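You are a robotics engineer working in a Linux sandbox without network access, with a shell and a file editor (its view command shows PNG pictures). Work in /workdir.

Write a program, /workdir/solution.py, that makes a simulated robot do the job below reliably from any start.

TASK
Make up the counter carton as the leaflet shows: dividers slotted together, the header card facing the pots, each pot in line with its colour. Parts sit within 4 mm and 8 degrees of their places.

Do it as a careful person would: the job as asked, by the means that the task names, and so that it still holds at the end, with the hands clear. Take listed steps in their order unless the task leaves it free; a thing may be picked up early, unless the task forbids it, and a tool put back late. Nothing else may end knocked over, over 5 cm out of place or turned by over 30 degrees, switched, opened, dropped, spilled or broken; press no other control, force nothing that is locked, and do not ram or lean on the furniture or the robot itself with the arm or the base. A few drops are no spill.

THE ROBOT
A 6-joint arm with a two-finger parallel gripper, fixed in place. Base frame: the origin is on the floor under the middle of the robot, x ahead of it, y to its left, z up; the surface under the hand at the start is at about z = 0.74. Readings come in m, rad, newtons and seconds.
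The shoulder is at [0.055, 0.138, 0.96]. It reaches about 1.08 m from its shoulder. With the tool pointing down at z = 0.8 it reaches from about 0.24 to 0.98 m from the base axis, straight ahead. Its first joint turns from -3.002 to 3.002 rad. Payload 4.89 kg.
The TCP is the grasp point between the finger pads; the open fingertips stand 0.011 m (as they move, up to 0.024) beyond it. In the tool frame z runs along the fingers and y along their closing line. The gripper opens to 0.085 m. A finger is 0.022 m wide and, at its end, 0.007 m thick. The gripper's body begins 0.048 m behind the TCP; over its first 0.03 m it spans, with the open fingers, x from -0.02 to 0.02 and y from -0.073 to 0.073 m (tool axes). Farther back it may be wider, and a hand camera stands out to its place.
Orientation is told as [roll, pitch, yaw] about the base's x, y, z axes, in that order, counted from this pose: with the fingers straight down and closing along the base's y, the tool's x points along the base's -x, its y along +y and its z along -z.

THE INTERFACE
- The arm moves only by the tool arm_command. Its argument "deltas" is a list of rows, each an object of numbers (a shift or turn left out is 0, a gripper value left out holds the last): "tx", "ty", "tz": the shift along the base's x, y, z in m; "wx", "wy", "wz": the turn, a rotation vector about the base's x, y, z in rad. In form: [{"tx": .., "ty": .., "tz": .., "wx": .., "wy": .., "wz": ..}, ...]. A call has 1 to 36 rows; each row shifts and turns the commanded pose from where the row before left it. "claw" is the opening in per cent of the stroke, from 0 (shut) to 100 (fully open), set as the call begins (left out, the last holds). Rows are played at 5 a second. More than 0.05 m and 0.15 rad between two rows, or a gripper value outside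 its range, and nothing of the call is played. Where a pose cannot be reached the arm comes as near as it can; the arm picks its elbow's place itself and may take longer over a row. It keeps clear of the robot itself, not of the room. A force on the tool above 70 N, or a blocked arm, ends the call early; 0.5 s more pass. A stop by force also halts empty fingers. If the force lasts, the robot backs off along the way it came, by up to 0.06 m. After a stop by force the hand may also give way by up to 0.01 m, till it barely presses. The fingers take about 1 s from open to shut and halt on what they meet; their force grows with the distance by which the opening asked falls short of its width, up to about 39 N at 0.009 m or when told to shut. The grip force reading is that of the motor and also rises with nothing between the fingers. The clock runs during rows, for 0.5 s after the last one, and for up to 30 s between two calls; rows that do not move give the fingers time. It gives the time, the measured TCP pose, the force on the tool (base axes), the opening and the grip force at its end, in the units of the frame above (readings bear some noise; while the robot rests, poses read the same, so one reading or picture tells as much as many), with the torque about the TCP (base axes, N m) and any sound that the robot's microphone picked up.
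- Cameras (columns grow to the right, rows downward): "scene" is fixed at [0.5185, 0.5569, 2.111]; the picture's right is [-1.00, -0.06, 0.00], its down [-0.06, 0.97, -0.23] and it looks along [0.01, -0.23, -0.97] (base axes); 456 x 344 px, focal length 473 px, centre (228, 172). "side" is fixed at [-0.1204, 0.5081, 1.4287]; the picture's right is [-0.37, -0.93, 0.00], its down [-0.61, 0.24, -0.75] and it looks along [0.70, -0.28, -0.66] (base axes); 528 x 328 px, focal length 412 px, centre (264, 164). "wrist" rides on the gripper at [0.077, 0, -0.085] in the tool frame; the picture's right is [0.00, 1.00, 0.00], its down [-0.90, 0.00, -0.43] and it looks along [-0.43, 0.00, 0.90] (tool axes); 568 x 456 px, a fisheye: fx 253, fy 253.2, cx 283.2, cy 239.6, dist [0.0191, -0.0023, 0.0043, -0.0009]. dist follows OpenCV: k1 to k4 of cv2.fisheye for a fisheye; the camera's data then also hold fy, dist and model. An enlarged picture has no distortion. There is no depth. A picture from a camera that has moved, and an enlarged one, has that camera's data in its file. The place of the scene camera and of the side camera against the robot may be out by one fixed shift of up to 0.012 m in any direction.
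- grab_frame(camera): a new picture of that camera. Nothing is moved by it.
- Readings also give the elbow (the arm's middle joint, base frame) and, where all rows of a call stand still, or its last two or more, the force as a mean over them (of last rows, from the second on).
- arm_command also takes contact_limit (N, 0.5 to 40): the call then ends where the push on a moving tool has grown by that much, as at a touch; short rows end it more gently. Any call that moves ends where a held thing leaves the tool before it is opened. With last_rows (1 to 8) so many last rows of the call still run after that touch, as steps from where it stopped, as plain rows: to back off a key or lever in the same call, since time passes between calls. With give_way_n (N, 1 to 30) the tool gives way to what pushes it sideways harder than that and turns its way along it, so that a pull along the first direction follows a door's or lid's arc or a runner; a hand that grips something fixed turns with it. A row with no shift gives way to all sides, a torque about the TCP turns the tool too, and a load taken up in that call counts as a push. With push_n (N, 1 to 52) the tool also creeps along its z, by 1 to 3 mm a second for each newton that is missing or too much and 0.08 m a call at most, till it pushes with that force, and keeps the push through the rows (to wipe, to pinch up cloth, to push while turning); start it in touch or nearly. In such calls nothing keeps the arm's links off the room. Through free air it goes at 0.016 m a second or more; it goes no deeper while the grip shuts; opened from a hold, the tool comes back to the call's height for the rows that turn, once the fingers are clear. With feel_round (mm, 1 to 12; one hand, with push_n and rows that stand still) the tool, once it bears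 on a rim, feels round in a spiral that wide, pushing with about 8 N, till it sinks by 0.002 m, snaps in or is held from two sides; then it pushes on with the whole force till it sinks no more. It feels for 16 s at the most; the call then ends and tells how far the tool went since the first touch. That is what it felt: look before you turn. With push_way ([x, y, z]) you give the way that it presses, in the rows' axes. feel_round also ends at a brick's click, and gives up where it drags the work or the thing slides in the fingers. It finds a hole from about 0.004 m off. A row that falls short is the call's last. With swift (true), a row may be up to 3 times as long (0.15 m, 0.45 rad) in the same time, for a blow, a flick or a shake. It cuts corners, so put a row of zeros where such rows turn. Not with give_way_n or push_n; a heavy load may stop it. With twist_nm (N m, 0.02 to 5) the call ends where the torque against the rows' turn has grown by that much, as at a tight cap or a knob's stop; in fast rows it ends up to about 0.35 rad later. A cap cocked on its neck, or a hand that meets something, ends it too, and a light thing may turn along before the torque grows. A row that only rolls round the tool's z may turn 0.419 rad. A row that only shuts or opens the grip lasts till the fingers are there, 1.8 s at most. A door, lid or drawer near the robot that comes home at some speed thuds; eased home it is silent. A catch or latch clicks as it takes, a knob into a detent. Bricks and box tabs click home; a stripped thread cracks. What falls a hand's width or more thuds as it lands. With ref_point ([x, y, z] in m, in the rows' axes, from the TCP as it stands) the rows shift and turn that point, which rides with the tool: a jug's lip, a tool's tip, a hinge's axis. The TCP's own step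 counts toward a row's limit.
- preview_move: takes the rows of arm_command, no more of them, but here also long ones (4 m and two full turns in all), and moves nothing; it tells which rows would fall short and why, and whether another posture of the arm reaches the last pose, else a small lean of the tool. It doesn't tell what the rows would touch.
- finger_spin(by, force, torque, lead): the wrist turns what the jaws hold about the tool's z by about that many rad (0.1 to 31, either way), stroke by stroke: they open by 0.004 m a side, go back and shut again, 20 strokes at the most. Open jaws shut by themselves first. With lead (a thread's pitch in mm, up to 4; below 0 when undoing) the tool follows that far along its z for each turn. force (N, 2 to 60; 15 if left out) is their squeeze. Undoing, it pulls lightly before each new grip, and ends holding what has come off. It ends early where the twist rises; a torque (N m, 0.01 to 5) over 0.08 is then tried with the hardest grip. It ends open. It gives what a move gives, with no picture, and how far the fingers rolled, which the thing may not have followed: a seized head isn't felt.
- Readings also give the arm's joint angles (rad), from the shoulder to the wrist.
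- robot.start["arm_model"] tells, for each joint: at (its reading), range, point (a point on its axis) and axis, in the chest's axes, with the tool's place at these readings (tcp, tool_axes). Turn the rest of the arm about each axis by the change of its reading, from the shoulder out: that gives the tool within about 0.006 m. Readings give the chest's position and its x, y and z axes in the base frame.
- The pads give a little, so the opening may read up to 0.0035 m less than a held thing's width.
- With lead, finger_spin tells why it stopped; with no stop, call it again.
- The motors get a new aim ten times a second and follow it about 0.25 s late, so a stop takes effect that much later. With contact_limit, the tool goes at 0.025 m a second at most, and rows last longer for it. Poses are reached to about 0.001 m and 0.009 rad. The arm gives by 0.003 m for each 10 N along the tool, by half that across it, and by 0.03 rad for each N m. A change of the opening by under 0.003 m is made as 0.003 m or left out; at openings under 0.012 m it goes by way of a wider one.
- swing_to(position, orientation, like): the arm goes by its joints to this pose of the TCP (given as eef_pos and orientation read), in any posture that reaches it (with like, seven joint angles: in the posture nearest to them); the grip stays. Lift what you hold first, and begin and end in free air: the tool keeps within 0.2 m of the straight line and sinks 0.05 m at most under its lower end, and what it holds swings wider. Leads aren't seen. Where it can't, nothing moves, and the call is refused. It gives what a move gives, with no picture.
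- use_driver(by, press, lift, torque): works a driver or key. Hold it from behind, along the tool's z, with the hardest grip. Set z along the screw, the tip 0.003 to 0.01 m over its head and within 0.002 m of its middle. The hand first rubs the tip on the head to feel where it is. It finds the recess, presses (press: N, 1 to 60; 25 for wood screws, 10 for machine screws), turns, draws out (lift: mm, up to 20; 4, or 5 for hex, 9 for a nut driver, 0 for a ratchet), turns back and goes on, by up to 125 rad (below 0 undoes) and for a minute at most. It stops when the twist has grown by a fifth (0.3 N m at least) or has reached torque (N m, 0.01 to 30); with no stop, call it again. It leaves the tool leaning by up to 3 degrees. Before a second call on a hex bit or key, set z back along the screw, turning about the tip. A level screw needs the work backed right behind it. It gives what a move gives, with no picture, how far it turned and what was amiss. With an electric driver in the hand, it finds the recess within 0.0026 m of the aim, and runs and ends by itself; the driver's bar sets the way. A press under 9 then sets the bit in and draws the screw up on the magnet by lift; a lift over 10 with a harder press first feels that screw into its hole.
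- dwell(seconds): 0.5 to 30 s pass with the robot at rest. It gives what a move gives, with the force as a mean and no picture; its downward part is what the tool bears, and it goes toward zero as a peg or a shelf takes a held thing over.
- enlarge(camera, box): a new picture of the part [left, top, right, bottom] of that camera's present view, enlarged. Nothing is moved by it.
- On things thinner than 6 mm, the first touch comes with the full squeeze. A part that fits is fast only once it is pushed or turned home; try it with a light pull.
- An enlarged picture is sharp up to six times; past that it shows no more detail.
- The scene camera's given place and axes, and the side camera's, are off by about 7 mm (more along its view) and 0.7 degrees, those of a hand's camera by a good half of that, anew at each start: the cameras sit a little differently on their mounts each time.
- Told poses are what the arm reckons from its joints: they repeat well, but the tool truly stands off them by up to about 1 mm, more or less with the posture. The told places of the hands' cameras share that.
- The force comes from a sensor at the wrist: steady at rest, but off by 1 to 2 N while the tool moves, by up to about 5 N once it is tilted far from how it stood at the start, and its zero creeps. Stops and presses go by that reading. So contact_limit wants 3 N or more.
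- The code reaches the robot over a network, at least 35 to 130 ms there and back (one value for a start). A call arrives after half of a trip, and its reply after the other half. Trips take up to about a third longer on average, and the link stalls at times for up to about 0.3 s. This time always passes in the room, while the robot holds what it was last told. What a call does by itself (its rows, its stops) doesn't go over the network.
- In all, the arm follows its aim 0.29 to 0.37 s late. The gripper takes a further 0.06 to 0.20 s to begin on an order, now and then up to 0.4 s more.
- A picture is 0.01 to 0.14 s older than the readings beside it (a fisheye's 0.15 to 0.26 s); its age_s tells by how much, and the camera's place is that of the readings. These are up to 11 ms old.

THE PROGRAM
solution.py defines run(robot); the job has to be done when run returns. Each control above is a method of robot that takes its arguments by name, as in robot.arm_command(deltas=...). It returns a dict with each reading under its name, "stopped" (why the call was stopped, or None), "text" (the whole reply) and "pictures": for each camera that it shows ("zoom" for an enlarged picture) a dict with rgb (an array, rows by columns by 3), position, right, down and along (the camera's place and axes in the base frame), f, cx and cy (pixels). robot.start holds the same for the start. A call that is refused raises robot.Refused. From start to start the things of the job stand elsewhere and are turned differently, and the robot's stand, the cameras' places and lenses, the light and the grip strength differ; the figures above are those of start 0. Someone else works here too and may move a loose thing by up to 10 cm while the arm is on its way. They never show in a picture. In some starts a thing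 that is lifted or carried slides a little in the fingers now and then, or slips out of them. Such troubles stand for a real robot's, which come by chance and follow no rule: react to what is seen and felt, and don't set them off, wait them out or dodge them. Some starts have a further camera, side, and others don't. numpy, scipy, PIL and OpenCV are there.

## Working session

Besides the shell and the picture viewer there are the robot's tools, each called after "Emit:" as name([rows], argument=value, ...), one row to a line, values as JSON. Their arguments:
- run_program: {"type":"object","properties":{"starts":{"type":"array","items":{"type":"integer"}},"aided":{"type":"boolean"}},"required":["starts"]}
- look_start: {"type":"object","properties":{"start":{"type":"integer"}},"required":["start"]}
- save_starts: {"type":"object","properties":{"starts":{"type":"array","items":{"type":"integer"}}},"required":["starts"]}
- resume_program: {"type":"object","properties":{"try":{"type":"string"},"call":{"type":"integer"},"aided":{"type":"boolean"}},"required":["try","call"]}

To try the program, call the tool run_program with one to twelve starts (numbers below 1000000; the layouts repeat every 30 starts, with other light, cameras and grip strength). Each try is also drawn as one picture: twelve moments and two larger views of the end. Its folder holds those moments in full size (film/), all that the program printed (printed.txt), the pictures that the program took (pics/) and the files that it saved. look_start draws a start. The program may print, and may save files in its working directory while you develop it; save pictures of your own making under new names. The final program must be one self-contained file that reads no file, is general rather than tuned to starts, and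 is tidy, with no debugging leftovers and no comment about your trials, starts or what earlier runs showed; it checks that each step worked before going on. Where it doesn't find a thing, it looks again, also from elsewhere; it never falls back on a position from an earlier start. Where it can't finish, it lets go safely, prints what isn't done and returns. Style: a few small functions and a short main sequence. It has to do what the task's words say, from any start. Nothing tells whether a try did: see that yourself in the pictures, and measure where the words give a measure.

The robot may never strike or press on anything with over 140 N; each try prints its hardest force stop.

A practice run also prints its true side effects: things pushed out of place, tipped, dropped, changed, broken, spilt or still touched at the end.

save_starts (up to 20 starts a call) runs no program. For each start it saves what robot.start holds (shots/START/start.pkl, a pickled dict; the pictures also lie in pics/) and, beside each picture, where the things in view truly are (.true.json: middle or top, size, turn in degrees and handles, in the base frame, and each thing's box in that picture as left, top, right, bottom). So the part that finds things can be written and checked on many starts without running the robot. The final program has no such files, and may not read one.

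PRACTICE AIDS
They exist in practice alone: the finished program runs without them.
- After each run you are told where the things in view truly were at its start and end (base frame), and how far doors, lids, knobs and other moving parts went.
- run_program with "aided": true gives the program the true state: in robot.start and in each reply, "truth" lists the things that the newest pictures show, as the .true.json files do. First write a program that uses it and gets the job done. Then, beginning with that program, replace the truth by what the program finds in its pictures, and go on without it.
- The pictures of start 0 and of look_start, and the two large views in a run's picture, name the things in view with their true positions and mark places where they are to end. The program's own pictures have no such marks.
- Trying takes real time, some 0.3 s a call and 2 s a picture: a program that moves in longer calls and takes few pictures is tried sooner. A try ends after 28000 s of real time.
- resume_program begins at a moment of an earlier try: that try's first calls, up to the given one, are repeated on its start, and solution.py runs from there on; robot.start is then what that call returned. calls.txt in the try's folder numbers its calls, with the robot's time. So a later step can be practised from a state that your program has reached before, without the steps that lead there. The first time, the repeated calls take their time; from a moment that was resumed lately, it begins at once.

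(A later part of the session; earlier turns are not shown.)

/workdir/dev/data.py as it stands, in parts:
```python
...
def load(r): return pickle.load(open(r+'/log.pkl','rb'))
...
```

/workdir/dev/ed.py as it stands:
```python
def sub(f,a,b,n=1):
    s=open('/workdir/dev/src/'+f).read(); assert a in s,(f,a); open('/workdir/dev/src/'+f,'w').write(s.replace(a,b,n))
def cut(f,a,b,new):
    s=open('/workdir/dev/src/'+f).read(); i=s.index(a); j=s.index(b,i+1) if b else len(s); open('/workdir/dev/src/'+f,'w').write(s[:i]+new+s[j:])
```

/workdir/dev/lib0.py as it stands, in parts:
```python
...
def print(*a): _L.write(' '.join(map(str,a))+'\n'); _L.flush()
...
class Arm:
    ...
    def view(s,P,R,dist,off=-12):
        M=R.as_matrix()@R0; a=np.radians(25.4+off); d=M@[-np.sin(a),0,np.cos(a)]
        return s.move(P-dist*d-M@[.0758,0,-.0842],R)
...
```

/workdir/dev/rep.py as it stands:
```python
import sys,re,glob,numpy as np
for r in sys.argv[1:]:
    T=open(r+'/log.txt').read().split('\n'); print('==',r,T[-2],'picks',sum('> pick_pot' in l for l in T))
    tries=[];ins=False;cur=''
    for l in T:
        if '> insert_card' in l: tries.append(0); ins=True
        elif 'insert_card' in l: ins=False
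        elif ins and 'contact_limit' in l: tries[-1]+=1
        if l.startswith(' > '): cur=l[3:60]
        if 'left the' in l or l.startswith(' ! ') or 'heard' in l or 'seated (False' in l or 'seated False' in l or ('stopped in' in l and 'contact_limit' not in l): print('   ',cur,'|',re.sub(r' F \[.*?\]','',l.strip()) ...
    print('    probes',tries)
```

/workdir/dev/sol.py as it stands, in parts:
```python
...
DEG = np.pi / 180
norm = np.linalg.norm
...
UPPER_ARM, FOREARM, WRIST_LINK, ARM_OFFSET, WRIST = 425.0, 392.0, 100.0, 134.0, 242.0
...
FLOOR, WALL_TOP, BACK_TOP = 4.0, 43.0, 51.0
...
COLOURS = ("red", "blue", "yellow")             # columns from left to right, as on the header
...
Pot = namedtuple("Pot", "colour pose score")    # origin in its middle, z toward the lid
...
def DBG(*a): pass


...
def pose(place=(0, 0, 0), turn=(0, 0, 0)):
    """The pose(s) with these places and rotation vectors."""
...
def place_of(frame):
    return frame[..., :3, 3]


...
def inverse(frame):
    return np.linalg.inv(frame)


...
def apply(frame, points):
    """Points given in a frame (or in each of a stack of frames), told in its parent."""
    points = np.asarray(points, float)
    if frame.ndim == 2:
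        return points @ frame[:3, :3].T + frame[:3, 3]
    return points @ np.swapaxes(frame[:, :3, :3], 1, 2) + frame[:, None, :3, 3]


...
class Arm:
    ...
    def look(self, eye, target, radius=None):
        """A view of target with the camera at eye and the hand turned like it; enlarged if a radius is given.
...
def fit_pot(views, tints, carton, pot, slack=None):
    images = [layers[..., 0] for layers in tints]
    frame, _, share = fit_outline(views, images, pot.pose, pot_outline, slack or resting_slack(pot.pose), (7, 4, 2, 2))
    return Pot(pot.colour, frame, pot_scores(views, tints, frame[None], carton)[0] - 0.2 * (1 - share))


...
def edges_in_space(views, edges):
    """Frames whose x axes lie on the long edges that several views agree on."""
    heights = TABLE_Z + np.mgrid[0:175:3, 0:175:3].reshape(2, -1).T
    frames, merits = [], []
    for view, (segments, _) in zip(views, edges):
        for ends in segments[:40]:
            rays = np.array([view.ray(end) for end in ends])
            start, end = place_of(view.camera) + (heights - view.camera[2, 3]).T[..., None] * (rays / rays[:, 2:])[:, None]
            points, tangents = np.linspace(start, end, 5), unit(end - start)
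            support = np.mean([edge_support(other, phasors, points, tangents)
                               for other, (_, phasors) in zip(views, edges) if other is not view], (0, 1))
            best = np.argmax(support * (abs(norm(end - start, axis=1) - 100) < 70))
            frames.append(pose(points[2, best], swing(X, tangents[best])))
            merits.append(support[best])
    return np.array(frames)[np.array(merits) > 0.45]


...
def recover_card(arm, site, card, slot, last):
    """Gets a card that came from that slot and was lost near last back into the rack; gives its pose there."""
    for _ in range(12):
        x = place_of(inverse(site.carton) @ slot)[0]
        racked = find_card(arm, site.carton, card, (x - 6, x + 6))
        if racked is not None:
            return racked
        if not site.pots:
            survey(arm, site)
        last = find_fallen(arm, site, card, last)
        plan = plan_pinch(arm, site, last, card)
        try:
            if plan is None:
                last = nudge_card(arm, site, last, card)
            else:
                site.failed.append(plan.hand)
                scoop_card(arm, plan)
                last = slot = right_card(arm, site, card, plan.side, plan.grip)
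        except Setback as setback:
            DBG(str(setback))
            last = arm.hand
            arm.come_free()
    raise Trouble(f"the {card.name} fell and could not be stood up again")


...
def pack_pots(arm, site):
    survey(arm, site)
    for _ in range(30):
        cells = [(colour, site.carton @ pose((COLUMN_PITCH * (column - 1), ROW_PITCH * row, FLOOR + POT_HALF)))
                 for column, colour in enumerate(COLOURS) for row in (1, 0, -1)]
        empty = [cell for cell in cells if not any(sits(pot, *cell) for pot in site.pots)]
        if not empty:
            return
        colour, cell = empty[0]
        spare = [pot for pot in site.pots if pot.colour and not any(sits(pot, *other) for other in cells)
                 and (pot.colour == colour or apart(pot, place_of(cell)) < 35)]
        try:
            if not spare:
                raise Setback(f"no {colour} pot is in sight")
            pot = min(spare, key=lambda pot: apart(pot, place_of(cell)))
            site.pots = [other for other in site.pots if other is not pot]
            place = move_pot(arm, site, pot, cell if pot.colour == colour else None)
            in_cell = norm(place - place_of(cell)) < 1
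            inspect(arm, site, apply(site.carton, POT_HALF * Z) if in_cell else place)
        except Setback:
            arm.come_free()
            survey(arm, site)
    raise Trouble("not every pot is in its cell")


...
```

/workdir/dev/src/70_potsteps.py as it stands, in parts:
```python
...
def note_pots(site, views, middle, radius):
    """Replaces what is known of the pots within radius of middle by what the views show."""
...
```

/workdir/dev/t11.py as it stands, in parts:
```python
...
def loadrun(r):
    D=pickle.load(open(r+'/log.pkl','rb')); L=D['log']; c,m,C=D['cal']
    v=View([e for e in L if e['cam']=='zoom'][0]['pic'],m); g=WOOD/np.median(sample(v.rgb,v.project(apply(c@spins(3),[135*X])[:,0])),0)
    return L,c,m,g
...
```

```bash
cd /workdir/dev && cat > t32.py <<'E'
import re,glob,sys,numpy as np
from scipy.spatial.transform import Rotation as R
rows=[]
for f in sorted(sum([glob.glob(f'/workdir/runs/{n}_*/log.txt') for n in sys.argv[1:]],[])):
    T=open(f).read().split('\n'); p=None
    for i,l in enumerate(T):
        if '> plan_pinch' in l: card=l.split('>, ')[-1].split(')')[0].split()[0]; z0=float(re.findall(r'-?\d+\.?\d*',l)[2])
        if '< plan_pinch (' in l:
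            v=[float(x) for x in re.findall(r'-?\d+\.?\d*',l)]
            if len(v)>22: del v[7:13]
            hz=R.from_rotvec(np.radians(v[4:7])).apply([0,0,1]); hy=R.from_rotvec(np.radians(v[4:7])).apply([0,1,0]); o=np.array(v[8:11]); sl=v[16]
            p=(card,round(np.degrees(np.arcsin(min(o[2],1)))),round(abs(np.degrees(np.arcsin(hy@o)))),round(24*np.cos(np.radians(sl))-v[14]),int(v[7]),int(v[11]),int(sl),round(v[12]))
        if 'scoop_card' in l and ('<' == l.strip()[0] or '!' == l.strip()[0]) and p:
            rows.append(p+('ok' if l.strip()[0]=='<' else l.split("'")[1][:22],f.split('/')[3]))
for r in sorted(rows,key=lambda r:(-r[2],r[3])):
    if r[2]>=24: print(*r)
print([ (r[8]) for r in rows if r[2]<24 and r[8]!='ok'],sum(r[2]<24 for r in rows))
E
echo card elev skew depth open side slant along; python t32.py 025 026 027; echo; python t32.py 028
```

```text
card elev skew depth open side slant along

long -6 33 14 24 0 0 -43 ok 028_start13
header 8 31 14 24 0 0 -29 ok 028_start13
short -1 29 14 24 0 0 12 ok 028_start2
header 0 28 3 24 -1 0 54 the fingers missed a c 028_start7
header -1 28 5 24 0 0 29 the fingers missed a c 028_start2
header 1 28 5 24 -1 0 54 ok 028_start7
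header 0 28 9 24 0 0 -58 a move was stopped 028_start5
header 1 28 9 24 0 0 58 a move was stopped 028_start5
header 0 28 9 24 0 0 0 the fingers met someth 028_start7
header -1 28 9 24 0 0 14 the fingers missed a c 028_start7
header 0 28 9 24 0 0 -14 ok 028_start7
short 0 28 14 24 0 0 -12 ok 028_start2
header 6 27 3 24 1 0 -44 the fingers met someth 028_start2
header 6 27 5 24 -1 0 22 the fingers missed a c 028_start2
header 17 27 14 24 1 -20 -8 ok 028_start13
long -1 26 14 24 0 0 43 ok 028_start5
short 19 25 3 24 2 0 0 ok 028_start13
long 17 25 9 24 0 0 58 ok 028_start13
header 0 24 5 24 0 0 14 the fingers missed a c 028_start2
long 3 24 9 24 0 0 29 ok 028_start13
header 0 24 9 24 0 0 29 ok 028_start5
header 1 24 9 24 0 0 -72 the fingers missed a c 028_start7
header 1 24 9 24 0 0 -72 the fingers missed a c 028_start7
header 1 24 9 24 2 0 0 the fingers missed a c 028_start7
['a move was stopped', 'the fingers met someth', 'the fingers missed a c', 'the fingers missed a c', 'the fingers missed a c', 'the fingers missed a c', 'the fingers missed a c', 'the fingers missed a c', 'the fingers missed a c', 'the fingers missed a c', 'the fingers met someth'] 45/workdir/dev/t32.py:12: RuntimeWarning: invalid value encountered in arcsin
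  p=(card,round(np.degrees(np.arcsin(min(o[2],1)))),round(abs(np.degrees(np.arcsin(hy@o)))),round(24*np.cos(np.radians(sl))-v[14]),int(v[7]),int(v[11]),int(sl),round(v[12]))
Traceback (most recent call last):
  File "/workdir/dev/t32.py", line 12, in <module>
    p=(card,round(np.degrees(np.arcsin(min(o[2],1)))),round(abs(np.degrees(np.arcsin(hy@o)))),round(24*np.cos(np.radians(sl))-v[14]),int(v[7]),int(v[11]),int(sl),round(v[12]))
                                                      ~~~~~^^^^^^^^^^^^^^^^^^^^^^^^^^^^^^^^^^
ValueError: cannot convert float NaN to integer
```

```bash
cd /workdir/dev && grep -h "< plan_pinch (" ../runs/027_start5/log.txt | head -2; sed -i 's/if len(v)>22: del v\[7:13\]/if l.count("<\[")==3: del v[7:13]/' t32.py; sed -i 's/r\[2\]>=24/r[2]>=18/; s/r\[2\]<24/r[2]<18/g' t32.py; python t32.py 026 027
```

```text
     < plan_pinch (7.97, <[-150.4  -12.9   85.9] [ 0.7  1.1 68.3]>, 24, [ 0.02 -0.01  1.  ], 0, <[ 0.  0. 10.] [0. 0. 0.]>) 0.9s
     < plan_pinch (24.20, <[-113.7  -59.5   64.1] [-22.4 -62.9 106.7]>, 24, [-0.95  0.16  0.27], 1, <[ 2.2  0.  10. ] [0. 0. 0.]>) 0.5s
header 0 45 14 24 0 40 15 ok 026_start1
header 0 45 14 24 1 40 15 ok 026_start2
short 1 41 5 24 1 40 26 ok 027_start3
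short -1 41 14 24 0 20 8 ok 026_start3
short 1 37 14 24 0 -20 -8 ok 026_start1
header 0 37 14 24 2 0 0 ok 026_start2
short 0 33 5 24 0 0 24 ok 027_start3
header 8 33 14 24 -1 0 11 ok 027_start5
long -3 31 14 24 0 0 -43 ok 026_start0
long -3 31 14 24 0 0 -14 ok 026_start6
long -2 30 14 24 0 0 43 ok 026_start6
short -1 29 5 24 0 0 -36 a move was stopped 026_start6
short 1 29 5 24 0 0 36 the fingers missed a c 027_start7
short 0 29 9 24 0 0 12 ok 026_start3
short 0 29 9 24 0 0 -36 ok 026_start4
short -3 29 14 24 0 0 12 ok 026_start0
long 9 29 14 24 -1 0 -11 ok 026_start1
short 0 28 5 24 0 0 24 ok 026_start6
long 2 28 5 24 0 0 -43 the fingers missed a c 027_start3
short 2 28 5 24 0 0 -24 the fingers missed a c 027_start5
short 1 28 5 24 0 0 -36 the fingers missed a c 027_start7
short 2 28 5 24 2 0 -60 the fingers missed a c 027_start7
short 1 28 5 24 2 0 48 the fingers missed a c 027_start7
short 1 28 5 24 2 0 -36 a move was stopped 027_start7
short 1 28 5 24 0 0 -24 a move was stopped 027_start7
header 2 28 14 24 0 -20 -80 the fingers met someth 026_start4
short 1 27 5 24 2 0 -24 ok 026_start6
long 2 27 5 24 0 0 -29 the fingers missed a c 027_start3
short 0 27 5 24 1 0 11 a move was stopped 027_start7
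long 3 27 14 24 0 0 0 ok 026_start3
long -1 26 14 24 0 0 58 ok 027_start3
long -1 26 14 24 0 0 58 ok 027_start5
header 6 25 5 24 -1 0 -22 the fingers missed a c 026_start1
header 5 25 5 24 1 0 22 ok 026_start1
short 1 25 5 24 0 0 -36 the fingers missed a c 026_start3
header 4 25 5 24 -1 0 -44 ok 026_start3
short 1 25 5 24 2 0 -48 ok 026_start6
short 24 25 14 24 0 0 12 ok 026_start0
long 24 25 14 24 2 0 14 ok 027_start3
short 1 24 5 24 2 0 -24 ok 026_start6
short 2 24 5 24 0 0 -36 the fingers met someth 027_start5
long -1 24 5 24 -1 0 -11 ok 027_start7
short 2 24 5 24 0 0 -24 the fingers missed a c 027_start7
short 3 24 5 24 0 0 -60 the fingers missed a c 027_start7
short 1 24 5 24 0 0 -60 the fingers missed a c 027_start7
short 2 24 5 24 2 0 -60 the fingers missed a c 027_start7
short 24 24 9 24 0 -20 -68 ok 026_start2
header 1 24 9 24 0 0 -72 ok 027_start3
header 0 24 14 24 0 0 -72 ok 027_start3
long 3 23 5 24 0 0 -14 ok 027_start3
long 5 23 14 24 2 0 0 ok 027_start7
header 6 22 5 24 -1 0 33 ok 026_start1
long 66 22 9 24 0 0 43 the fingers met someth 027_start2
long 64 22 14 24 0 -20 -51 the fingers met someth 027_start2
long 22 21 9 24 2 0 0 the fingers met someth 027_start3
short 24 21 14 24 0 0 0 the fingers met someth 026_start0
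header 7 21 14 24 -1 0 11 ok 026_start4
long 19 20 9 24 0 0 58 ok 026_start1
header 18 20 14 24 1 0 0 ok 026_start0
short 10 19 5 24 -1 0 -2 ok 026_start3
short 21 19 5 24 0 -20 -68 the fingers met someth 027_start3
header 18 19 14 24 1 0 0 ok 027_start5
short 11 18 9 24 -1 0 -7 ok 027_start3
short 12 18 9 24 1 0 0 ok 027_start5
short 47 18 14 24 0 -40 -75 the fingers missed a c 027_start3
['the fingers missed a c', 'the fingers met someth', 'the fingers missed a c', 'the fingers met someth', 'the fingers missed a c', 'the fingers met someth', 'the fingers met someth', 'the fingers met someth', 'the fingers met someth', 'the fingers met someth', 'the fingers met someth', 'the fingers met someth', 'the fingers met someth', 'the fingers met someth', 'the fingers met someth', 'the fingers missed a c', 'the fingers missed a c', 'a move was stopped', 'the fingers met someth', 'the fingers met someth', 'the fingers met someth'] 92
```

```bash
cd /workdir/dev && cat > tidy.py <<'E'
import re,sys
s=open('sol.py').read()
s='\n'.join(l for l in s.split('\n') if 'DBG(' not in l).replace('except Setback as setback:','except Setback:')
s=re.sub(r'\n+(# -{20,}[^\n]*)\n+',r'\n\n\n\1\n\n',s)
s=re.sub(r'(?<![-a-z])\n+(def |class )',r'\n\n\n\1',s)
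s=re.sub(r'\n{4,}','\n\n\n',s)
s=re.sub(r'(# -{20,}[^\n]*)\n+',r'\1\n\n',s).rstrip()+'\n'
open('final.py','w').write(s)
E
cat > build.sh <<'E'
#!/bin/bash
cd /workdir/dev; cat src/*.py > sol.py; python tidy.py
if [ "$1" = dev ]; then cat sol.py hook.py > ../solution.py; fi
if [ "$1" = final ]; then cp final.py ../solution.py; fi
E
./build.sh dev; awk 'length>120{print FILENAME":"FNR": "$0}' src/*.py; python -m pyflakes final.py; python -m pycodestyle --max-line-length=120 final.py | head; wc final.py
```

```text
src/35_arm.py:16:         self.hand = pose(1000 * np.array(reply["eef_pos"]), Rotation.from_euler("xyz", reply["orientation"]).as_rotvec())
src/40_carton.py:67:         eyes += [pose(WALL_TOP * Z, 90 * DEG * Z) @ pose(turn=25 * DEG * lean) @ pose(250 * Z) for lean in (X, Y, -X, -Y)]
src/40_carton.py:69:         carton, mount, share = fit_carton(views, carton, (20, 20, 5, 0, 0, 0.1), (15, 8, 3, 1, 1), (5, 5, 5, 0.02, 0.02, 0.02))
src/50_pots.py:132:         pot = max((fit_pot(views, tints, carton, Pot(colour, guess, 0)) for guess in guesses), key=lambda pot: pot.score)
src/55_plan.py:51:     body = [(0, 0, 66, 20), (0, 0, 110, 44), (0, 0, 170, 44), (-84, 0, 98, 30), (0, 0, WRIST, 64), (0, 0, WRIST + 45, 64)]
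src/62_fallen.py:34:             start, end = place_of(view.camera) + (heights - view.camera[2, 3]).T[..., None] * (rays / rays[:, 2:])[:, None]
src/62_fallen.py:52:     """How well the colour fits the faces of cards at these poses, and how well slots or labels lie where they should."""
src/62_fallen.py:79:     """The likeliest pose of a loose card, however it lies, and its score. Of equals it takes the one turned like last."""
src/70_potsteps.py:31:     note_pots(site, [arm.look(facing @ pose((x, y, 220)), place) for x, y in ((20, -85), (-100, 0), (20, 85))], place, 100)
 1330  8893 67302 final.py
python3.13: No module named pyflakes
python3.13: No module named pycodestyle
```

Emit:
run_program(starts=[38,39,40,42,44,45,46,48], aided=true)

```text
start 38: the program ran to its end; ended at 914 s after 512 calls; force stops 0; side effects: none; picture: runs/029_start38/film.png
truly, at the start (base frame, m): long divider middle [0.428, 0.477, 0.768], turned -135.0 degrees; short divider middle [0.463, 0.442, 0.768], turned -135.0 degrees; long divider middle [0.357, 0.548, 0.768], turned -135.0 degrees; short divider middle [0.392, 0.513, 0.768], turned -135.0 degrees; red bolt pot middle [0.445, 0.24, 0.779], turned 59.0 degrees; red bolt pot middle [0.731, 0.195, 0.779], turned 130.0 degrees; red bolt pot middle [0.835, 0.176, 0.779], turned -144.0 degrees; blue nut pot middle [0.867, 0.004, 0.758], turned -131.0 degrees; blue nut pot middle [0.986, 0.122, 0.758], turned -136.0 degrees; blue nut pot middle [0.699, 0.096, 0.779], turned 28.0 degrees; yellow washer pot middle [0.747, 0.301, 0.779], turned -86.0 degrees; yellow washer pot middle [0.559, 0.214, 0.779], turned -169.0 degrees; yellow washer pot middle [0.639, 0.03, 0.779], turned -57.0 degrees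; header card middle [0.32, 0.585, 0.811], turned 45.0 degrees; carton kit board middle [0.555, 0.322, 0.754], turned -45.0 degrees; counter carton middle [0.589, 0.356, 0.774], turned -45.0 degrees
truly, at the end (base frame, m): long divider middle [0.604, 0.371, 0.772], turned 135.0 degrees; short divider middle [0.607, 0.334, 0.772], turned -135.0 degrees; long divider middle [0.571, 0.337, 0.772], turned 135.0 degrees; short divider middle [0.568, 0.373, 0.772], turned -135.0 degrees; red bolt pot middle [0.582, 0.426, 0.783], turned 70.0 degrees; red bolt pot middle [0.549, 0.393, 0.783], turned 151.0 degrees; red bolt pot middle [0.515, 0.359, 0.783], turned -120.0 degrees; blue nut pot middle [0.587, 0.353, 0.783], turned -70.0 degrees; blue nut pot middle [0.554, 0.32, 0.783], turned -130.0 degrees; blue nut pot middle [0.62, 0.387, 0.783], turned 100.0 degrees; yellow washer pot middle [0.659, 0.348, 0.783], turned -35.0 degrees; yellow washer pot middle [0.626, 0.314, 0.783], turned -175.0 degrees; yellow washer pot middle [0.593, 0.282, 0.783], turned -45.0 degrees; header card middle [0.639, 0.406, 0.815], turned -45.0 degrees; counter carton middle [0.59, 0.356, 0.774], turned -45.0 degrees; carton kit board middle [0.555, 0.322, 0.754], turned -45.0 degrees
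The carton is made up.

start 39: the program ran to its end; ended at 926 s after 535 calls; force stops 0; side effects: none; picture: runs/029_start39/film.png
truly, at the start (base frame, m): long divider middle [0.428, 0.407, 0.768], turned -135.0 degrees; short divider middle [0.463, 0.371, 0.768], turned -135.0 degrees; long divider middle [0.357, 0.477, 0.768], turned -135.0 degrees; short divider middle [0.392, 0.442, 0.768], turned -135.0 degrees; red bolt pot middle [0.672, 0.163, 0.779], turned 51.0 degrees; red bolt pot middle [0.961, 0.148, 0.759], turned -49.0 degrees; red bolt pot middle [0.595, 0.033, 0.779], turned -3.0 degrees; blue nut pot middle [0.754, 0.278, 0.779], turned -36.0 degrees; blue nut pot middle [0.446, 0.158, 0.779], turned -80.0 degrees; blue nut pot middle [0.525, 0.129, 0.779], turned 126.0 degrees; yellow washer pot middle [0.709, -0.016, 0.779], turned 15.0 degrees; yellow washer pot middle [0.64, -0.063, 0.779], turned -10.0 degrees; yellow washer pot middle [0.907, -0.022, 0.759], turned 41.0 degrees; header card middle [0.32, 0.515, 0.811], turned 45.0 degrees; carton kit board middle [0.555, 0.251, 0.754], turned -45.0 degrees; counter carton middle [0.589, 0.285, 0.774], turned -45.0 degrees
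truly, at the end (base frame, m): long divider middle [0.604, 0.3, 0.772], turned 135.0 degrees; short divider middle [0.607, 0.264, 0.772], turned -135.0 degrees; long divider middle [0.571, 0.266, 0.772], turned 135.0 degrees; short divider middle [0.568, 0.303, 0.772], turned -135.0 degrees; red bolt pot middle [0.582, 0.356, 0.783], turned 72.0 degrees; red bolt pot middle [0.515, 0.29, 0.783], turned 8.0 degrees; red bolt pot middle [0.549, 0.323, 0.783], turned 82.0 degrees; blue nut pot middle [0.621, 0.316, 0.783], turned 18.0 degrees; blue nut pot middle [0.555, 0.251, 0.783], turned -26.0 degrees; blue nut pot middle [0.588, 0.283, 0.783], turned 129.0 degrees; yellow washer pot middle [0.66, 0.278, 0.783], turned 56.0 degrees; yellow washer pot middle [0.627, 0.245, 0.783], turned 14.0 degrees; yellow washer pot middle [0.594, 0.211, 0.783], turned 94.0 degrees; header card middle [0.639, 0.335, 0.815], turned -45.0 degrees; counter carton middle [0.59, 0.286, 0.774], turned -45.0 degrees; carton kit board middle [0.555, 0.251, 0.754], turned -45.0 degrees
The carton is made up.

start 40: the program ran to its end; ended at 798 s after 462 calls; force stops 0; side effects: none; picture: runs/029_start40/film.png
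truly, at the start (base frame, m): long divider middle [0.499, 0.548, 0.768], turned -135.0 degrees; short divider middle [0.534, 0.513, 0.768], turned -135.0 degrees; long divider middle [0.428, 0.619, 0.768], turned -135.0 degrees; short divider middle [0.463, 0.583, 0.768], turned -135.0 degrees; red bolt pot middle [0.536, 0.348, 0.779], turned -109.0 degrees; red bolt pot middle [0.853, 0.351, 0.779], turned 143.0 degrees; red bolt pot middle [0.677, 0.262, 0.779], turned 54.0 degrees; blue nut pot middle [0.699, 0.129, 0.779], turned -137.0 degrees; blue nut pot middle [0.588, 0.25, 0.779], turned -135.0 degrees; blue nut pot middle [0.762, 0.192, 0.779], turned -26.0 degrees; yellow washer pot middle [0.636, 0.593, 0.779], turned -42.0 degrees; yellow washer pot middle [0.791, 0.016, 0.779], turned -161.0 degrees; yellow washer pot middle [0.929, 0.066, 0.758], turned 42.0 degrees; header card middle [0.39, 0.656, 0.811], turned 45.0 degrees
truly, at the end (base frame, m): long divider middle [0.674, 0.441, 0.772], turned 135.0 degrees; short divider middle [0.677, 0.405, 0.772], turned -135.0 degrees; long divider middle [0.641, 0.408, 0.772], turned 135.0 degrees; short divider middle [0.638, 0.444, 0.772], turned -135.0 degrees; red bolt pot middle [0.653, 0.497, 0.783], turned -103.0 degrees; red bolt pot middle [0.586, 0.43, 0.783], turned 158.0 degrees; red bolt pot middle [0.619, 0.463, 0.783], turned 72.0 degrees; blue nut pot middle [0.625, 0.391, 0.783], turned -77.0 degrees; blue nut pot middle [0.692, 0.459, 0.783], turned -82.0 degrees; blue nut pot middle [0.658, 0.425, 0.783], turned 52.0 degrees; yellow washer pot middle [0.73, 0.419, 0.783], turned -18.0 degrees; yellow washer pot middle [0.697, 0.386, 0.783], turned -146.0 degrees; yellow washer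 pot middle [0.665, 0.353, 0.783], turned 108.0 degrees; header card middle [0.71, 0.476, 0.815], turned -45.0 degrees; counter carton middle [0.661, 0.427, 0.774], turned -45.0 degrees; carton kit board middle [0.626, 0.392, 0.754], turned -45.0 degrees
The carton is made up.

start 42: the program ran to its end; ended at 914 s after 515 calls; force stops 0; side effects: none; picture: runs/029_start42/film.png
truly, at the start (base frame, m): long divider middle [0.534, 0.513, 0.768], turned -135.0 degrees; short divider middle [0.569, 0.477, 0.768], turned -135.0 degrees; long divider middle [0.463, 0.583, 0.768], turned -135.0 degrees; short divider middle [0.499, 0.548, 0.768], turned -135.0 degrees; red bolt pot middle [0.769, 0.177, 0.779], turned 144.0 degrees; red bolt pot middle [0.872, 0.023, 0.779], turned -55.0 degrees; red bolt pot middle [0.826, 0.423, 0.779], turned -147.0 degrees; blue nut pot middle [0.999, 0.247, 0.779], turned 124.0 degrees; blue nut pot middle [0.943, 0.295, 0.779], turned -46.0 degrees; blue nut pot middle [0.779, 0.056, 0.779], turned -39.0 degrees; yellow washer pot middle [0.869, 0.124, 0.779], turned 121.0 degrees; yellow washer pot middle [0.649, 0.232, 0.779], turned 5.0 degrees; yellow washer pot middle [0.883, 0.231, 0.779], turned 79.0 degrees; header card middle [0.426, 0.621, 0.811], turned 45.0 degrees; carton kit board middle [0.661, 0.357, 0.754], turned -45.0 degrees; counter carton middle [0.696, 0.391, 0.774], turned -45.0 degrees
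truly, at the end (base frame, m): long divider middle [0.709, 0.406, 0.772], turned 135.0 degrees; short divider middle [0.712, 0.37, 0.772], turned -135.0 degrees; long divider middle [0.676, 0.373, 0.772], turned 135.0 degrees; short divider middle [0.673, 0.409, 0.772], turned -135.0 degrees; red bolt pot middle [0.654, 0.429, 0.783], turned 165.0 degrees; red bolt pot middle [0.621, 0.395, 0.783], turned -90.0 degrees; red bolt pot middle [0.688, 0.462, 0.783], turned -141.0 degrees; blue nut pot middle [0.693, 0.39, 0.783], turned -159.0 degrees; blue nut pot middle [0.726, 0.423, 0.783], turned 16.0 degrees; blue nut pot middle [0.66, 0.356, 0.783], turned 45.0 degrees; yellow washer pot middle [0.699, 0.317, 0.783], turned 127.0 degrees; yellow washer pot middle [0.765, 0.384, 0.783], turned 60.0 degrees; yellow washer pot middle [0.732, 0.351, 0.783], turned 82.0 degrees; header card middle [0.745, 0.441, 0.815], turned -45.0 degrees; counter carton middle [0.695, 0.392, 0.774], turned -45.0 degrees; carton kit board middle [0.661, 0.357, 0.754], turned -45.0 degrees
The carton is made up.

start 44: the program ran to its end; ended at 875 s after 474 calls; force stops 0; side effects: none; picture: runs/029_start44/film.png
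truly, at the start (base frame, m): long divider middle [0.463, 0.371, 0.768], turned -135.0 degrees; short divider middle [0.499, 0.336, 0.768], turned -135.0 degrees; long divider middle [0.392, 0.442, 0.768], turned -135.0 degrees; short divider middle [0.428, 0.407, 0.768], turned -135.0 degrees; red bolt pot middle [0.82, -0.001, 0.779], turned 71.0 degrees; red bolt pot middle [0.817, 0.102, 0.779], turned 42.0 degrees; red bolt pot middle [0.581, 0.071, 0.779], turned 132.0 degrees; blue nut pot middle [0.81, -0.19, 0.758], turned -131.0 degrees; blue nut pot middle [0.709, 0.149, 0.779], turned -14.0 degrees; blue nut pot middle [0.715, -0.103, 0.779], turned 129.0 degrees; yellow washer pot middle [0.629, -0.045, 0.779], turned -83.0 degrees; yellow washer pot middle [0.523, 0.126, 0.779], turned 179.0 degrees; yellow washer pot middle [0.939, 0.093, 0.779], turned 147.0 degrees; header card middle [0.355, 0.479, 0.811], turned 45.0 degrees
truly, at the end (base frame, m): long divider middle [0.639, 0.264, 0.772], turned 135.0 degrees; short divider middle [0.642, 0.229, 0.772], turned -135.0 degrees; long divider middle [0.606, 0.232, 0.772], turned 135.0 degrees; short divider middle [0.603, 0.267, 0.772], turned -135.0 degrees; red bolt pot middle [0.551, 0.253, 0.783], turned 108.0 degrees; red bolt pot middle [0.584, 0.287, 0.783], turned 69.0 degrees; red bolt pot middle [0.617, 0.321, 0.783], turned -175.0 degrees; blue nut pot middle [0.589, 0.214, 0.783], turned -83.0 degrees; blue nut pot middle [0.656, 0.281, 0.783], turned 58.0 degrees; blue nut pot middle [0.622, 0.248, 0.783], turned -132.0 degrees; yellow washer pot middle [0.662, 0.209, 0.783], turned -56.0 degrees; yellow washer pot middle [0.695, 0.243, 0.783], turned -115.0 degrees; yellow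 washer pot middle [0.629, 0.176, 0.783], turned 156.0 degrees; header card middle [0.676, 0.3, 0.815], turned -45.0 degrees; counter carton middle [0.625, 0.25, 0.774], turned -45.0 degrees; carton kit board middle [0.59, 0.216, 0.754], turned -45.0 degrees
The carton is made up.

start 45: the program ran to its end; ended at 825 s after 458 calls; force stops 0; side effects: none; picture: runs/029_start45/film.png
truly, at the start (base frame, m): long divider middle [0.499, 0.336, 0.768], turned -135.0 degrees; short divider middle [0.534, 0.301, 0.768], turned -135.0 degrees; long divider middle [0.428, 0.407, 0.768], turned -135.0 degrees; short divider middle [0.463, 0.371, 0.768], turned -135.0 degrees; red bolt pot middle [0.767, 0.269, 0.779], turned -126.0 degrees; red bolt pot middle [0.996, 0.116, 0.758], turned -43.0 degrees; red bolt pot middle [0.517, 0.107, 0.779], turned -17.0 degrees; blue nut pot middle [0.718, -0.117, 0.779], turned 164.0 degrees; blue nut pot middle [0.822, 0.069, 0.779], turned 25.0 degrees; blue nut pot middle [0.825, -0.087, 0.779], turned 102.0 degrees; yellow washer pot middle [0.617, 0.389, 0.779], turned -38.0 degrees; yellow washer pot middle [0.691, 0.032, 0.779], turned -120.0 degrees; yellow washer pot middle [0.871, -0.124, 0.779], turned -132.0 degrees; header card middle [0.39, 0.444, 0.811], turned 45.0 degrees; carton kit board middle [0.626, 0.18, 0.754], turned -45.0 degrees; counter carton middle [0.66, 0.215, 0.774], turned -45.0 degrees
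truly, at the end (base frame, m): long divider middle [0.674, 0.229, 0.772], turned 135.0 degrees; short divider middle [0.677, 0.193, 0.772], turned -135.0 degrees; long divider middle [0.641, 0.196, 0.772], turned 135.0 degrees; short divider middle [0.638, 0.232, 0.772], turned -135.0 degrees; red bolt pot middle [0.652, 0.284, 0.783], turned -132.0 degrees; red bolt pot middle [0.586, 0.218, 0.783], turned -107.0 degrees; red bolt pot middle [0.617, 0.25, 0.783], turned 16.0 degrees; blue nut pot middle [0.658, 0.212, 0.783], turned -166.0 degrees; blue nut pot middle [0.691, 0.245, 0.783], turned 58.0 degrees; blue nut pot middle [0.624, 0.179, 0.783], turned 147.0 degrees; yellow washer pot middle [0.697, 0.174, 0.783], turned -59.0 degrees; yellow washer pot middle [0.73, 0.207, 0.783], turned -99.0 degrees; yellow washer pot middle [0.664, 0.141, 0.783], turned -105.0 degrees; header card middle [0.71, 0.264, 0.815], turned -45.0 degrees; counter carton middle [0.66, 0.215, 0.774], turned -45.0 degrees; carton kit board middle [0.626, 0.18, 0.754], turned -45.0 degrees
The carton is made up.

start 46: the program ran to its end; ended at 988 s after 560 calls; force stops 0; side effects: none; picture: runs/029_start46/film.png
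truly, at the start (base frame, m): long divider middle [0.499, 0.477, 0.768], turned -135.0 degrees; short divider middle [0.534, 0.442, 0.768], turned -135.0 degrees; long divider middle [0.428, 0.548, 0.768], turned -135.0 degrees; short divider middle [0.463, 0.513, 0.768], turned -135.0 degrees; red bolt pot middle [0.593, 0.152, 0.779], turned -92.0 degrees; red bolt pot middle [0.839, 0.094, 0.779], turned -45.0 degrees; red bolt pot middle [0.725, 0.048, 0.779], turned 129.0 degrees; blue nut pot middle [0.844, 0.327, 0.779], turned -106.0 degrees; blue nut pot middle [1.031, 0.111, 0.759], turned -132.0 degrees; blue nut pot middle [0.986, 0.269, 0.758], turned -45.0 degrees; yellow washer pot middle [0.638, 0.1, 0.779], turned 31.0 degrees; yellow washer pot middle [0.776, 0.283, 0.779], turned -137.0 degrees; yellow washer pot middle [0.911, 0.071, 0.779], turned 105.0 degrees; header card middle [0.39, 0.585, 0.811], turned 45.0 degrees
truly, at the end (base frame, m): long divider middle [0.674, 0.37, 0.772], turned 135.0 degrees; short divider middle [0.677, 0.335, 0.772], turned -135.0 degrees; long divider middle [0.641, 0.337, 0.772], turned 135.0 degrees; short divider middle [0.638, 0.374, 0.772], turned -135.0 degrees; red bolt pot middle [0.653, 0.427, 0.783], turned -58.0 degrees; red bolt pot middle [0.586, 0.36, 0.783], turned -12.0 degrees; red bolt pot middle [0.619, 0.394, 0.783], turned -163.0 degrees; blue nut pot middle [0.691, 0.387, 0.783], turned -58.0 degrees; blue nut pot middle [0.625, 0.321, 0.783], turned -70.0 degrees; blue nut pot middle [0.657, 0.355, 0.783], turned 9.0 degrees; yellow washer pot middle [0.697, 0.315, 0.783], turned 44.0 degrees; yellow washer pot middle [0.729, 0.349, 0.783], turned -77.0 degrees; yellow washer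 pot middle [0.664, 0.282, 0.783], turned 114.0 degrees; header card middle [0.71, 0.406, 0.815], turned -45.0 degrees; counter carton middle [0.661, 0.356, 0.774], turned -45.0 degrees; carton kit board middle [0.626, 0.322, 0.754], turned -45.0 degrees
The carton is made up.

start 48: the program ran to its end; ended at 772 s after 445 calls; force stops 0; side effects: none; picture: runs/029_start48/film.png
truly, at the start (base frame, m): long divider middle [0.428, 0.407, 0.768], turned -135.0 degrees; short divider middle [0.463, 0.371, 0.768], turned -135.0 degrees; long divider middle [0.357, 0.477, 0.768], turned -135.0 degrees; short divider middle [0.392, 0.442, 0.768], turned -135.0 degrees; red bolt pot middle [0.819, -0.113, 0.759], turned 45.0 degrees; red bolt pot middle [0.679, -0.074, 0.779], turned -50.0 degrees; red bolt pot middle [0.439, 0.224, 0.779], turned 80.0 degrees; blue nut pot middle [0.709, 0.095, 0.779], turned -76.0 degrees; blue nut pot middle [0.684, 0.183, 0.779], turned 53.0 degrees; blue nut pot middle [0.888, 0.052, 0.779], turned -36.0 degrees; yellow washer pot middle [0.561, 0.057, 0.779], turned 134.0 degrees; yellow washer pot middle [0.815, 0.187, 0.779], turned 47.0 degrees; yellow washer pot middle [0.837, 0.006, 0.779], turned 101.0 degrees; header card middle [0.32, 0.515, 0.811], turned 45.0 degrees
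truly, at the end (base frame, m): long divider middle [0.604, 0.3, 0.772], turned 135.0 degrees; short divider middle [0.607, 0.264, 0.772], turned -135.0 degrees; long divider middle [0.571, 0.266, 0.772], turned 135.0 degrees; short divider middle [0.568, 0.302, 0.772], turned -135.0 degrees; red bolt pot middle [0.516, 0.289, 0.783], turned 166.0 degrees; red bolt pot middle [0.549, 0.323, 0.783], turned -3.0 degrees; red bolt pot middle [0.583, 0.356, 0.783], turned 92.0 degrees; blue nut pot middle [0.587, 0.284, 0.783], turned -62.0 degrees; blue nut pot middle [0.621, 0.316, 0.783], turned 77.0 degrees; blue nut pot middle [0.554, 0.25, 0.783], turned 24.0 degrees; yellow washer pot middle [0.626, 0.245, 0.783], turned 149.0 degrees; yellow washer pot middle [0.659, 0.276, 0.783], turned -70.0 degrees; yellow washer pot middle [0.593, 0.211, 0.783], turned 133.0 degrees; header card middle [0.639, 0.336, 0.815], turned -45.0 degrees; counter carton middle [0.59, 0.285, 0.774], turned -45.0 degrees; carton kit board middle [0.555, 0.251, 0.754], turned -45.0 degrees
The carton is made up.
```

```bash
cd /workdir && ls runs/029_start46 | head -20; python dev/rep.py runs/029_* | cut -c1-220
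```

```text
calls.txt
film
film.png
log.pkl
log.txt
pics
printed.txt
solution.py
== runs/029_start38 clock 913.9 picks 13
    probes [1, 1, 1, 1, 1]
== runs/029_start39 clock 926.3 picks 14
    move_pot (red[ 182.4 -170.    30. ] tilt0 s0.94 err[-0.   | ! move_pot Setback('the fingers missed a pot')
    probes [1, 1, 1, 1, 1]
== runs/029_start40 clock 798.0 picks 11
    probes [1, 1, 1, 1, 1]
== runs/029_start42 clock 913.9 picks 14
    move_pot (red[ 384.4 -132.4   29.9] tilt0 s0.89 err[-1. - | #214 {} [ 385.6 -131.7  123.1] gap 0.03 stopped in row 6: the held thing left the tool; the commande
    move_pot (red[ 384.4 -132.4   29.9] tilt0 s0.89 err[-1. - | ! move_pot Setback('a move was stopped')
    probes [1, 1, 1, 1, 1]
== runs/029_start44 clock 875.4 picks 12
    move_pot (red[  94.1 -153.4   30.3] tilt0 s0.93 err[-1.   | #177 {} [  94.1 -155.2  160.8] gap 0.03 stopped in row 3: the held thing left the tool; the commande
    move_pot (red[  94.1 -153.4   30.3] tilt0 s0.93 err[-1.   | ! move_pot Setback('a move was stopped')
    probes [1, 1, 1, 1, 1]
== runs/029_start45 clock 824.7 picks 11
    probes [1, 1, 1, 1, 1]
== runs/029_start46 clock 988.4 picks 15
    move_pot (blue[ 324.7 -171.    19.2] tilt90 s0.80 err[0.  | ! move_pot Setback('a pot is not where it was')
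    probes [1, 1, 1, 1, 1]
== runs/029_start48 clock 772.4 picks 11
    probes [1, 1, 1, 1, 1]
```

View /workdir/runs/029_start46/film.png

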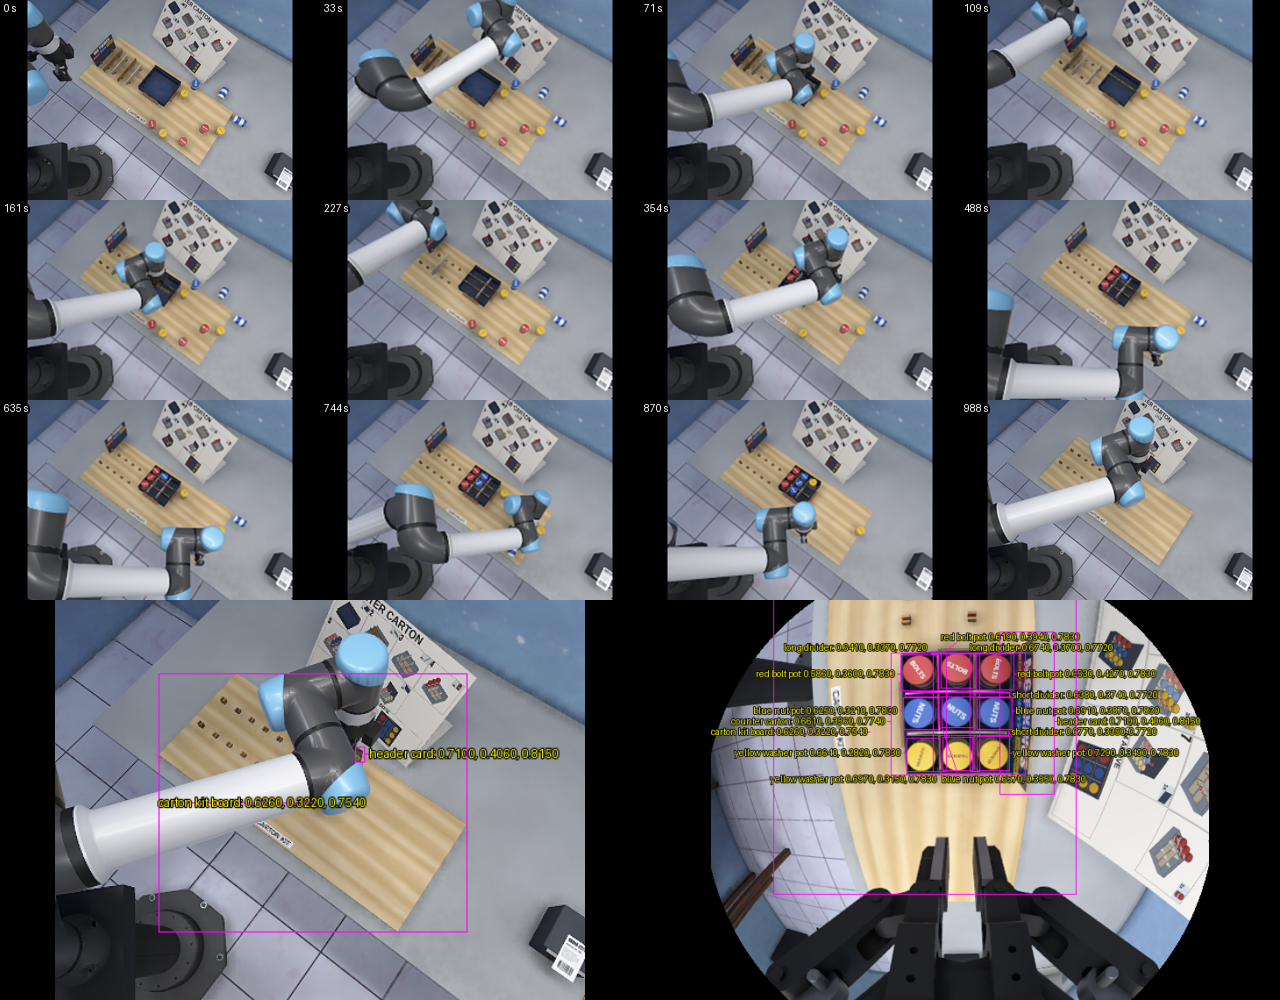

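```bash
cd /workdir/dev && cat > chk.py <<'E'
import pickle,sys,numpy as np
from sol import *
for r in sys.argv[1:]:
    D=pickle.load(open(r+'/log.pkl','rb')); T=[e['truth'] for e in D['log'] if e['truth']][-1]; C=D['cal'][2]
    loc=lambda t:apply(inverse(C),1000*np.array(t['centre']))
    c=[loc(t) for t in T if 'counter' in t['name']][0]-(0,3.5,25)
    E=[]
    for t in T:
        if 'pot' in t['name']:
            p=loc(t)-c; E.append([p[0]-55*(COLOURS.index(t['name'].split()[0])-1),p[1]-47*round(p[1]/47),p[2]-34,t['tilt']])
    E=np.array(E); print(r[-8:],'carton',c.round(1),len(E),'mean',E.mean(0).round(1),'max',norm(E[:,:3],axis=1).max().round(1),'tilt',E[:,3].max(),[(t['name'][0],(loc(t)-c).round(0)[:2].tolist(),t['tilt']) for t in T if 'header' in t['name'] or 'divider' in t['name']])
E
python chk.py ../runs/029_*
cat > e.py <<'E'
from ed import *
sub('35_arm.py','''        self.hand = pose(1000 * np.array(reply["eef_pos"]), Rotation.from_euler("xyz", reply["orientation"]).as_rotvec())
        self.gap = 1000 * reply["finger_gap"]
''','''        turn = Rotation.from_euler("xyz", reply["orientation"]).as_rotvec()
        self.hand, self.gap = pose(1000 * np.array(reply["eef_pos"]), turn), 1000 * reply["finger_gap"]
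''')
sub('40_carton.py','''        eyes += [pose(WALL_TOP * Z, 90 * DEG * Z) @ pose(turn=25 * DEG * lean) @ pose(250 * Z) for lean in (X, Y, -X, -Y)]
''','''        eyes += [pose(WALL_TOP * Z, 90 * DEG * Z) @ pose(turn=25 * DEG * lean) @ pose(250 * Z)
                 for lean in (X, Y, -X, -Y)]
''')
sub('40_carton.py','(15, 8, 3, 1, 1), (5, 5, 5, 0.02, 0.02, 0.02))','(15, 8, 3, 1, 1),\n                                          mount_slack=(5, 5, 5, 0.02, 0.02, 0.02))')
sub('50_pots.py','''        pot = max((fit_pot(views, tints, carton, Pot(colour, guess, 0)) for guess in guesses), key=lambda pot: pot.score)
''','''        fits = [fit_pot(views, tints, carton, Pot(colour, guess, 0)) for guess in guesses]
        pot = max(fits, key=lambda fit: fit.score)
''')
sub('55_plan.py','''    body = [(0, 0, 66, 20), (0, 0, 110, 44), (0, 0, 170, 44), (-84, 0, 98, 30), (0, 0, WRIST, 64), (0, 0, WRIST + 45, 64)]
    spheres = np.concatenate([side, np.multiply(side, (1, -1, 1, 1)), body])
''','''    body = [(0, 0, z, radius) for z, radius in ((66, 20), (110, 44), (170, 44), (WRIST, 64), (WRIST + 45, 64))]
    camera = [(-84, 0, 98, 30)]
    spheres = np.concatenate([side, np.multiply(side, (1, -1, 1, 1)), body, camera])
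''')
sub('62_fallen.py','''            start, end = place_of(view.camera) + (heights - view.camera[2, 3]).T[..., None] * (rays / rays[:, 2:])[:, None]
''','''            start, end = place_of(view.camera) + (heights - view.camera[2, 3]) * (rays / rays[:, 2:])[:, None]
''')
sub('62_fallen.py','np.mgrid[0:175:3, 0:175:3].reshape(2, -1).T','np.mgrid[0:175:3, 0:175:3].reshape(2, -1, 1)')
sub('62_fallen.py','How well the colour fits the faces of cards at these poses, and how well slots or labels lie where they should.','For cards at these poses: how well the faces\' colour fits, and how well their slots or labels do.')
sub('62_fallen.py','The likeliest pose of a loose card, however it lies, and its score. Of equals it takes the one turned like last.','The score and pose of the likeliest loose card, however it lies; of equals, the one turned like last.')
E
python e.py; ./build.sh dev; awk 'length>120{print FILENAME":"FNR": "$0}' src/*.py; grep -n -B12 -A3 "missed a pot" ../runs/029_start39/log.txt | head -24 | cut -c1-200;  grep -n -B12 -A3 "not where it was" ../runs/029_start46/log.txt | head -24 | cut -c1-200
```

```text
_start38 carton [0.5 0.4 0. ] 9 mean [-0.2 -0.2  0.   0. ] max 0.8 tilt 0.0 [('l', [-1.0, 24.0], 0), ('s', [28.0, -0.0], 0), ('l', [0.0, -23.0], 0), ('s', [-28.0, -0.0], 0), ('h', [-1.0, 74.0], 1)]
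_start39 carton [-0.   0.9  0. ] 9 mean [0.2 0.4 0.  0. ] max 1.0 tilt 0.0 [('l', [0.0, 23.0], 0), ('s', [28.0, -0.0], 0), ('l', [1.0, -24.0], 0), ('s', [-28.0, -0.0], 0), ('h', [0.0, 73.0], 1)]
_start40 carton [0.5 0.8 0. ] 9 mean [-0.3  0.   0.   0. ] max 1.3 tilt 0.0 [('l', [-1.0, 23.0], 0), ('s', [27.0, -1.0], 0), ('l', [-1.0, -24.0], 0), ('s', [-28.0, -1.0], 1), ('h', [-0.0, 73.0], 1)]
_start42 carton [-0.7  0.1  0. ] 9 mean [0.3 0.5 0.  0. ] max 1.2 tilt 0.0 [('l', [-0.0, 23.0], 0), ('s', [28.0, -0.0], 0), ('l', [0.0, -23.0], 0), ('s', [-28.0, -0.0], 0), ('h', [1.0, 74.0], 1)]
_start44 carton [0.2 0.2 0. ] 9 mean [-0.2  0.5  0.   0. ] max 1.4 tilt 0.0 [('l', [0.0, 23.0], 0), ('s', [27.0, 1.0], 0), ('l', [-1.0, -23.0], 0), ('s', [-28.0, -0.0], 0), ('h', [1.0, 75.0], 1)]
_start45 carton [-0.3  0.2  0. ] 9 mean [ 0.3 -0.1  0.   0. ] max 2.2 tilt 0.0 [('l', [0.0, 23.0], 0), ('s', [28.0, -0.0], 0), ('l', [0.0, -23.0], 0), ('s', [-28.0, -0.0], 0), ('h', [1.0, 74.0], 1)]
_start46 carton [0.7 0.6 0. ] 9 mean [-1.1  0.2  0.   0. ] max 2.1 tilt 0.0 [('l', [-1.0, 23.0], 0), ('s', [26.0, -0.0], 0), ('l', [-1.0, -24.0], 0), ('s', [-29.0, -0.0], 0), ('h', [-1.0, 74.0], 0)]
_start48 carton [0.7 0.2 0. ] 9 mean [-0.5  0.6  0.   0. ] max 1.8 tilt 0.0 [('l', [-1.0, 24.0], 0), ('s', [27.0, 1.0], 0), ('l', [0.0, -23.0], 0), ('s', [-28.0, -0.0], 0), ('h', [-1.0, 74.0], 0)]
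src/70_potsteps.py:31:     note_pots(site, [arm.look(facing @ pose((x, y, 220)), place) for x, y in ((20, -85), (-100, 0), (20, 85))], place, 100)
220-     #204 {'contact_limit': 15} [ 182.  -170.4  123.6] F [0.1, 0.1, -0.3] gap 0.0853 None 
221-     #205 {'claw': 63.5} [ 182.  -170.3  123.6] F [0.5, -0.3, -0.1] gap 0.0543 None 
222-     > refit (red[ 182.4 -170.    30. ] tilt0 s0.94 err[-0.  1. -0.] t0) #205
223-       #206 pic56 wrist
224-       dbg (1.00)
225-     < refit red[ 181.2 -171.9   30. ] tilt0 s0.94 err[-1. -1. -0.] t0 0.0s
226-     #208 {'contact_limit': 5} [ 181.2 -172.3   63.8] F [0.1, -0.1, -0.1] gap 0.0543 None 
227-     > refit (red[ 181.2 -171.9   30. ] tilt0 s0.94 err[-24. -82.  -0.] t0) #208
228-       #209 pic57 wrist
229-       dbg (0.00)
230-     < refit None 0.0s
231-     #210 {'claw': 35.3} [ 181.2 -172.3   63.9] F [0.2, -0.4, 0.0] gap 0.0304 None 
232:   ! pick_pot Setback('the fingers missed a pot')
233: ! move_pot Setback('the fingers missed a pot')
234- #211 {'claw': 44.0} [ 181.2 -172.3   63.9] F [-0.1, -0.2, -0.1] gap 0.0372 None 
235- > survey () #212
236-   #213 {'claw': 100.0} [ 181.4 -172.2  108.9] F [0.2, 0.0, -0.2] gap 0.0853 None 
350- < inspect None 0.5s
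351-     = blue[ 324.7 -171.    19.2] tilt90 s0.80 err[0. 0. 0.] t90
352- > move_pot (blue[ 324.7 -171.    19.2] tilt90 s0.80 err[0. 0. 0.] t90, <[ 0.1  0.5 34.2] [ 0.   0.  -0.2]>) #291
353-   > pick_pot (blue[ 324.7 -171.    19.2] tilt90 s0.80 err[0. 0. 0.] t90) #291
354-     > plan_grasp (blue[ 324.7 -171.    19.2] tilt90 s0.80 err[0. 0. 0.] t90, 54.00) #291
355-     < plan_grasp <[-12.3   0.   33.3] [  0. -50.   0.]> 0.6s
356-     #294 {'contact_limit': 15} [ 392.6 -194.1   78.1] F [0.2, -0.3, 0.4] gap 0.0851 None 
357-     #295 {'claw': 63.5} [ 392.6 -194.1   78.1] F [0.4, -0.2, 0.2] gap 0.0544 None 
358-     > refit (blue[ 324.7 -171.    19.2] tilt90 s0.80 err[ 36. -89.   0.] t90) #295
359-       #296 pic76 wrist
360-       dbg (0.00)
361-     < refit None 0.0s
362:   ! pick_pot Setback('a pot is not where it was')
363: ! move_pot Setback('a pot is not where it was')
364- #297 {'claw': 72.2} [ 392.6 -194.1   78.1] F [0.3, -0.2, 0.3] gap 0.0611 None 
365- > survey () #298
366-   #299 {'claw': 100.0} [ 420.1 -203.6  112. ] F [0.4, 0.8, 0.9] gap 0.0851 None 
```

```bash
cd /workdir/dev && cat > e.py <<'E'
from ed import *
sub('70_potsteps.py','''    note_pots(site, [arm.look(facing @ pose((x, y, 220)), place) for x, y in ((20, -85), (-100, 0), (20, 85))], place, 100)
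''','''    views = [arm.look(facing @ pose((x, y, 220)), place) for x, y in ((20, -85), (-100, 0), (20, 85))]
    note_pots(site, views, place, 100)
''')
E
python e.py; ./build.sh dev; df -h /workdir | tail -1; du -sh ../runs
```

```text
/dev/vda        252G   15G   67G  19% /
13G	../runs
```

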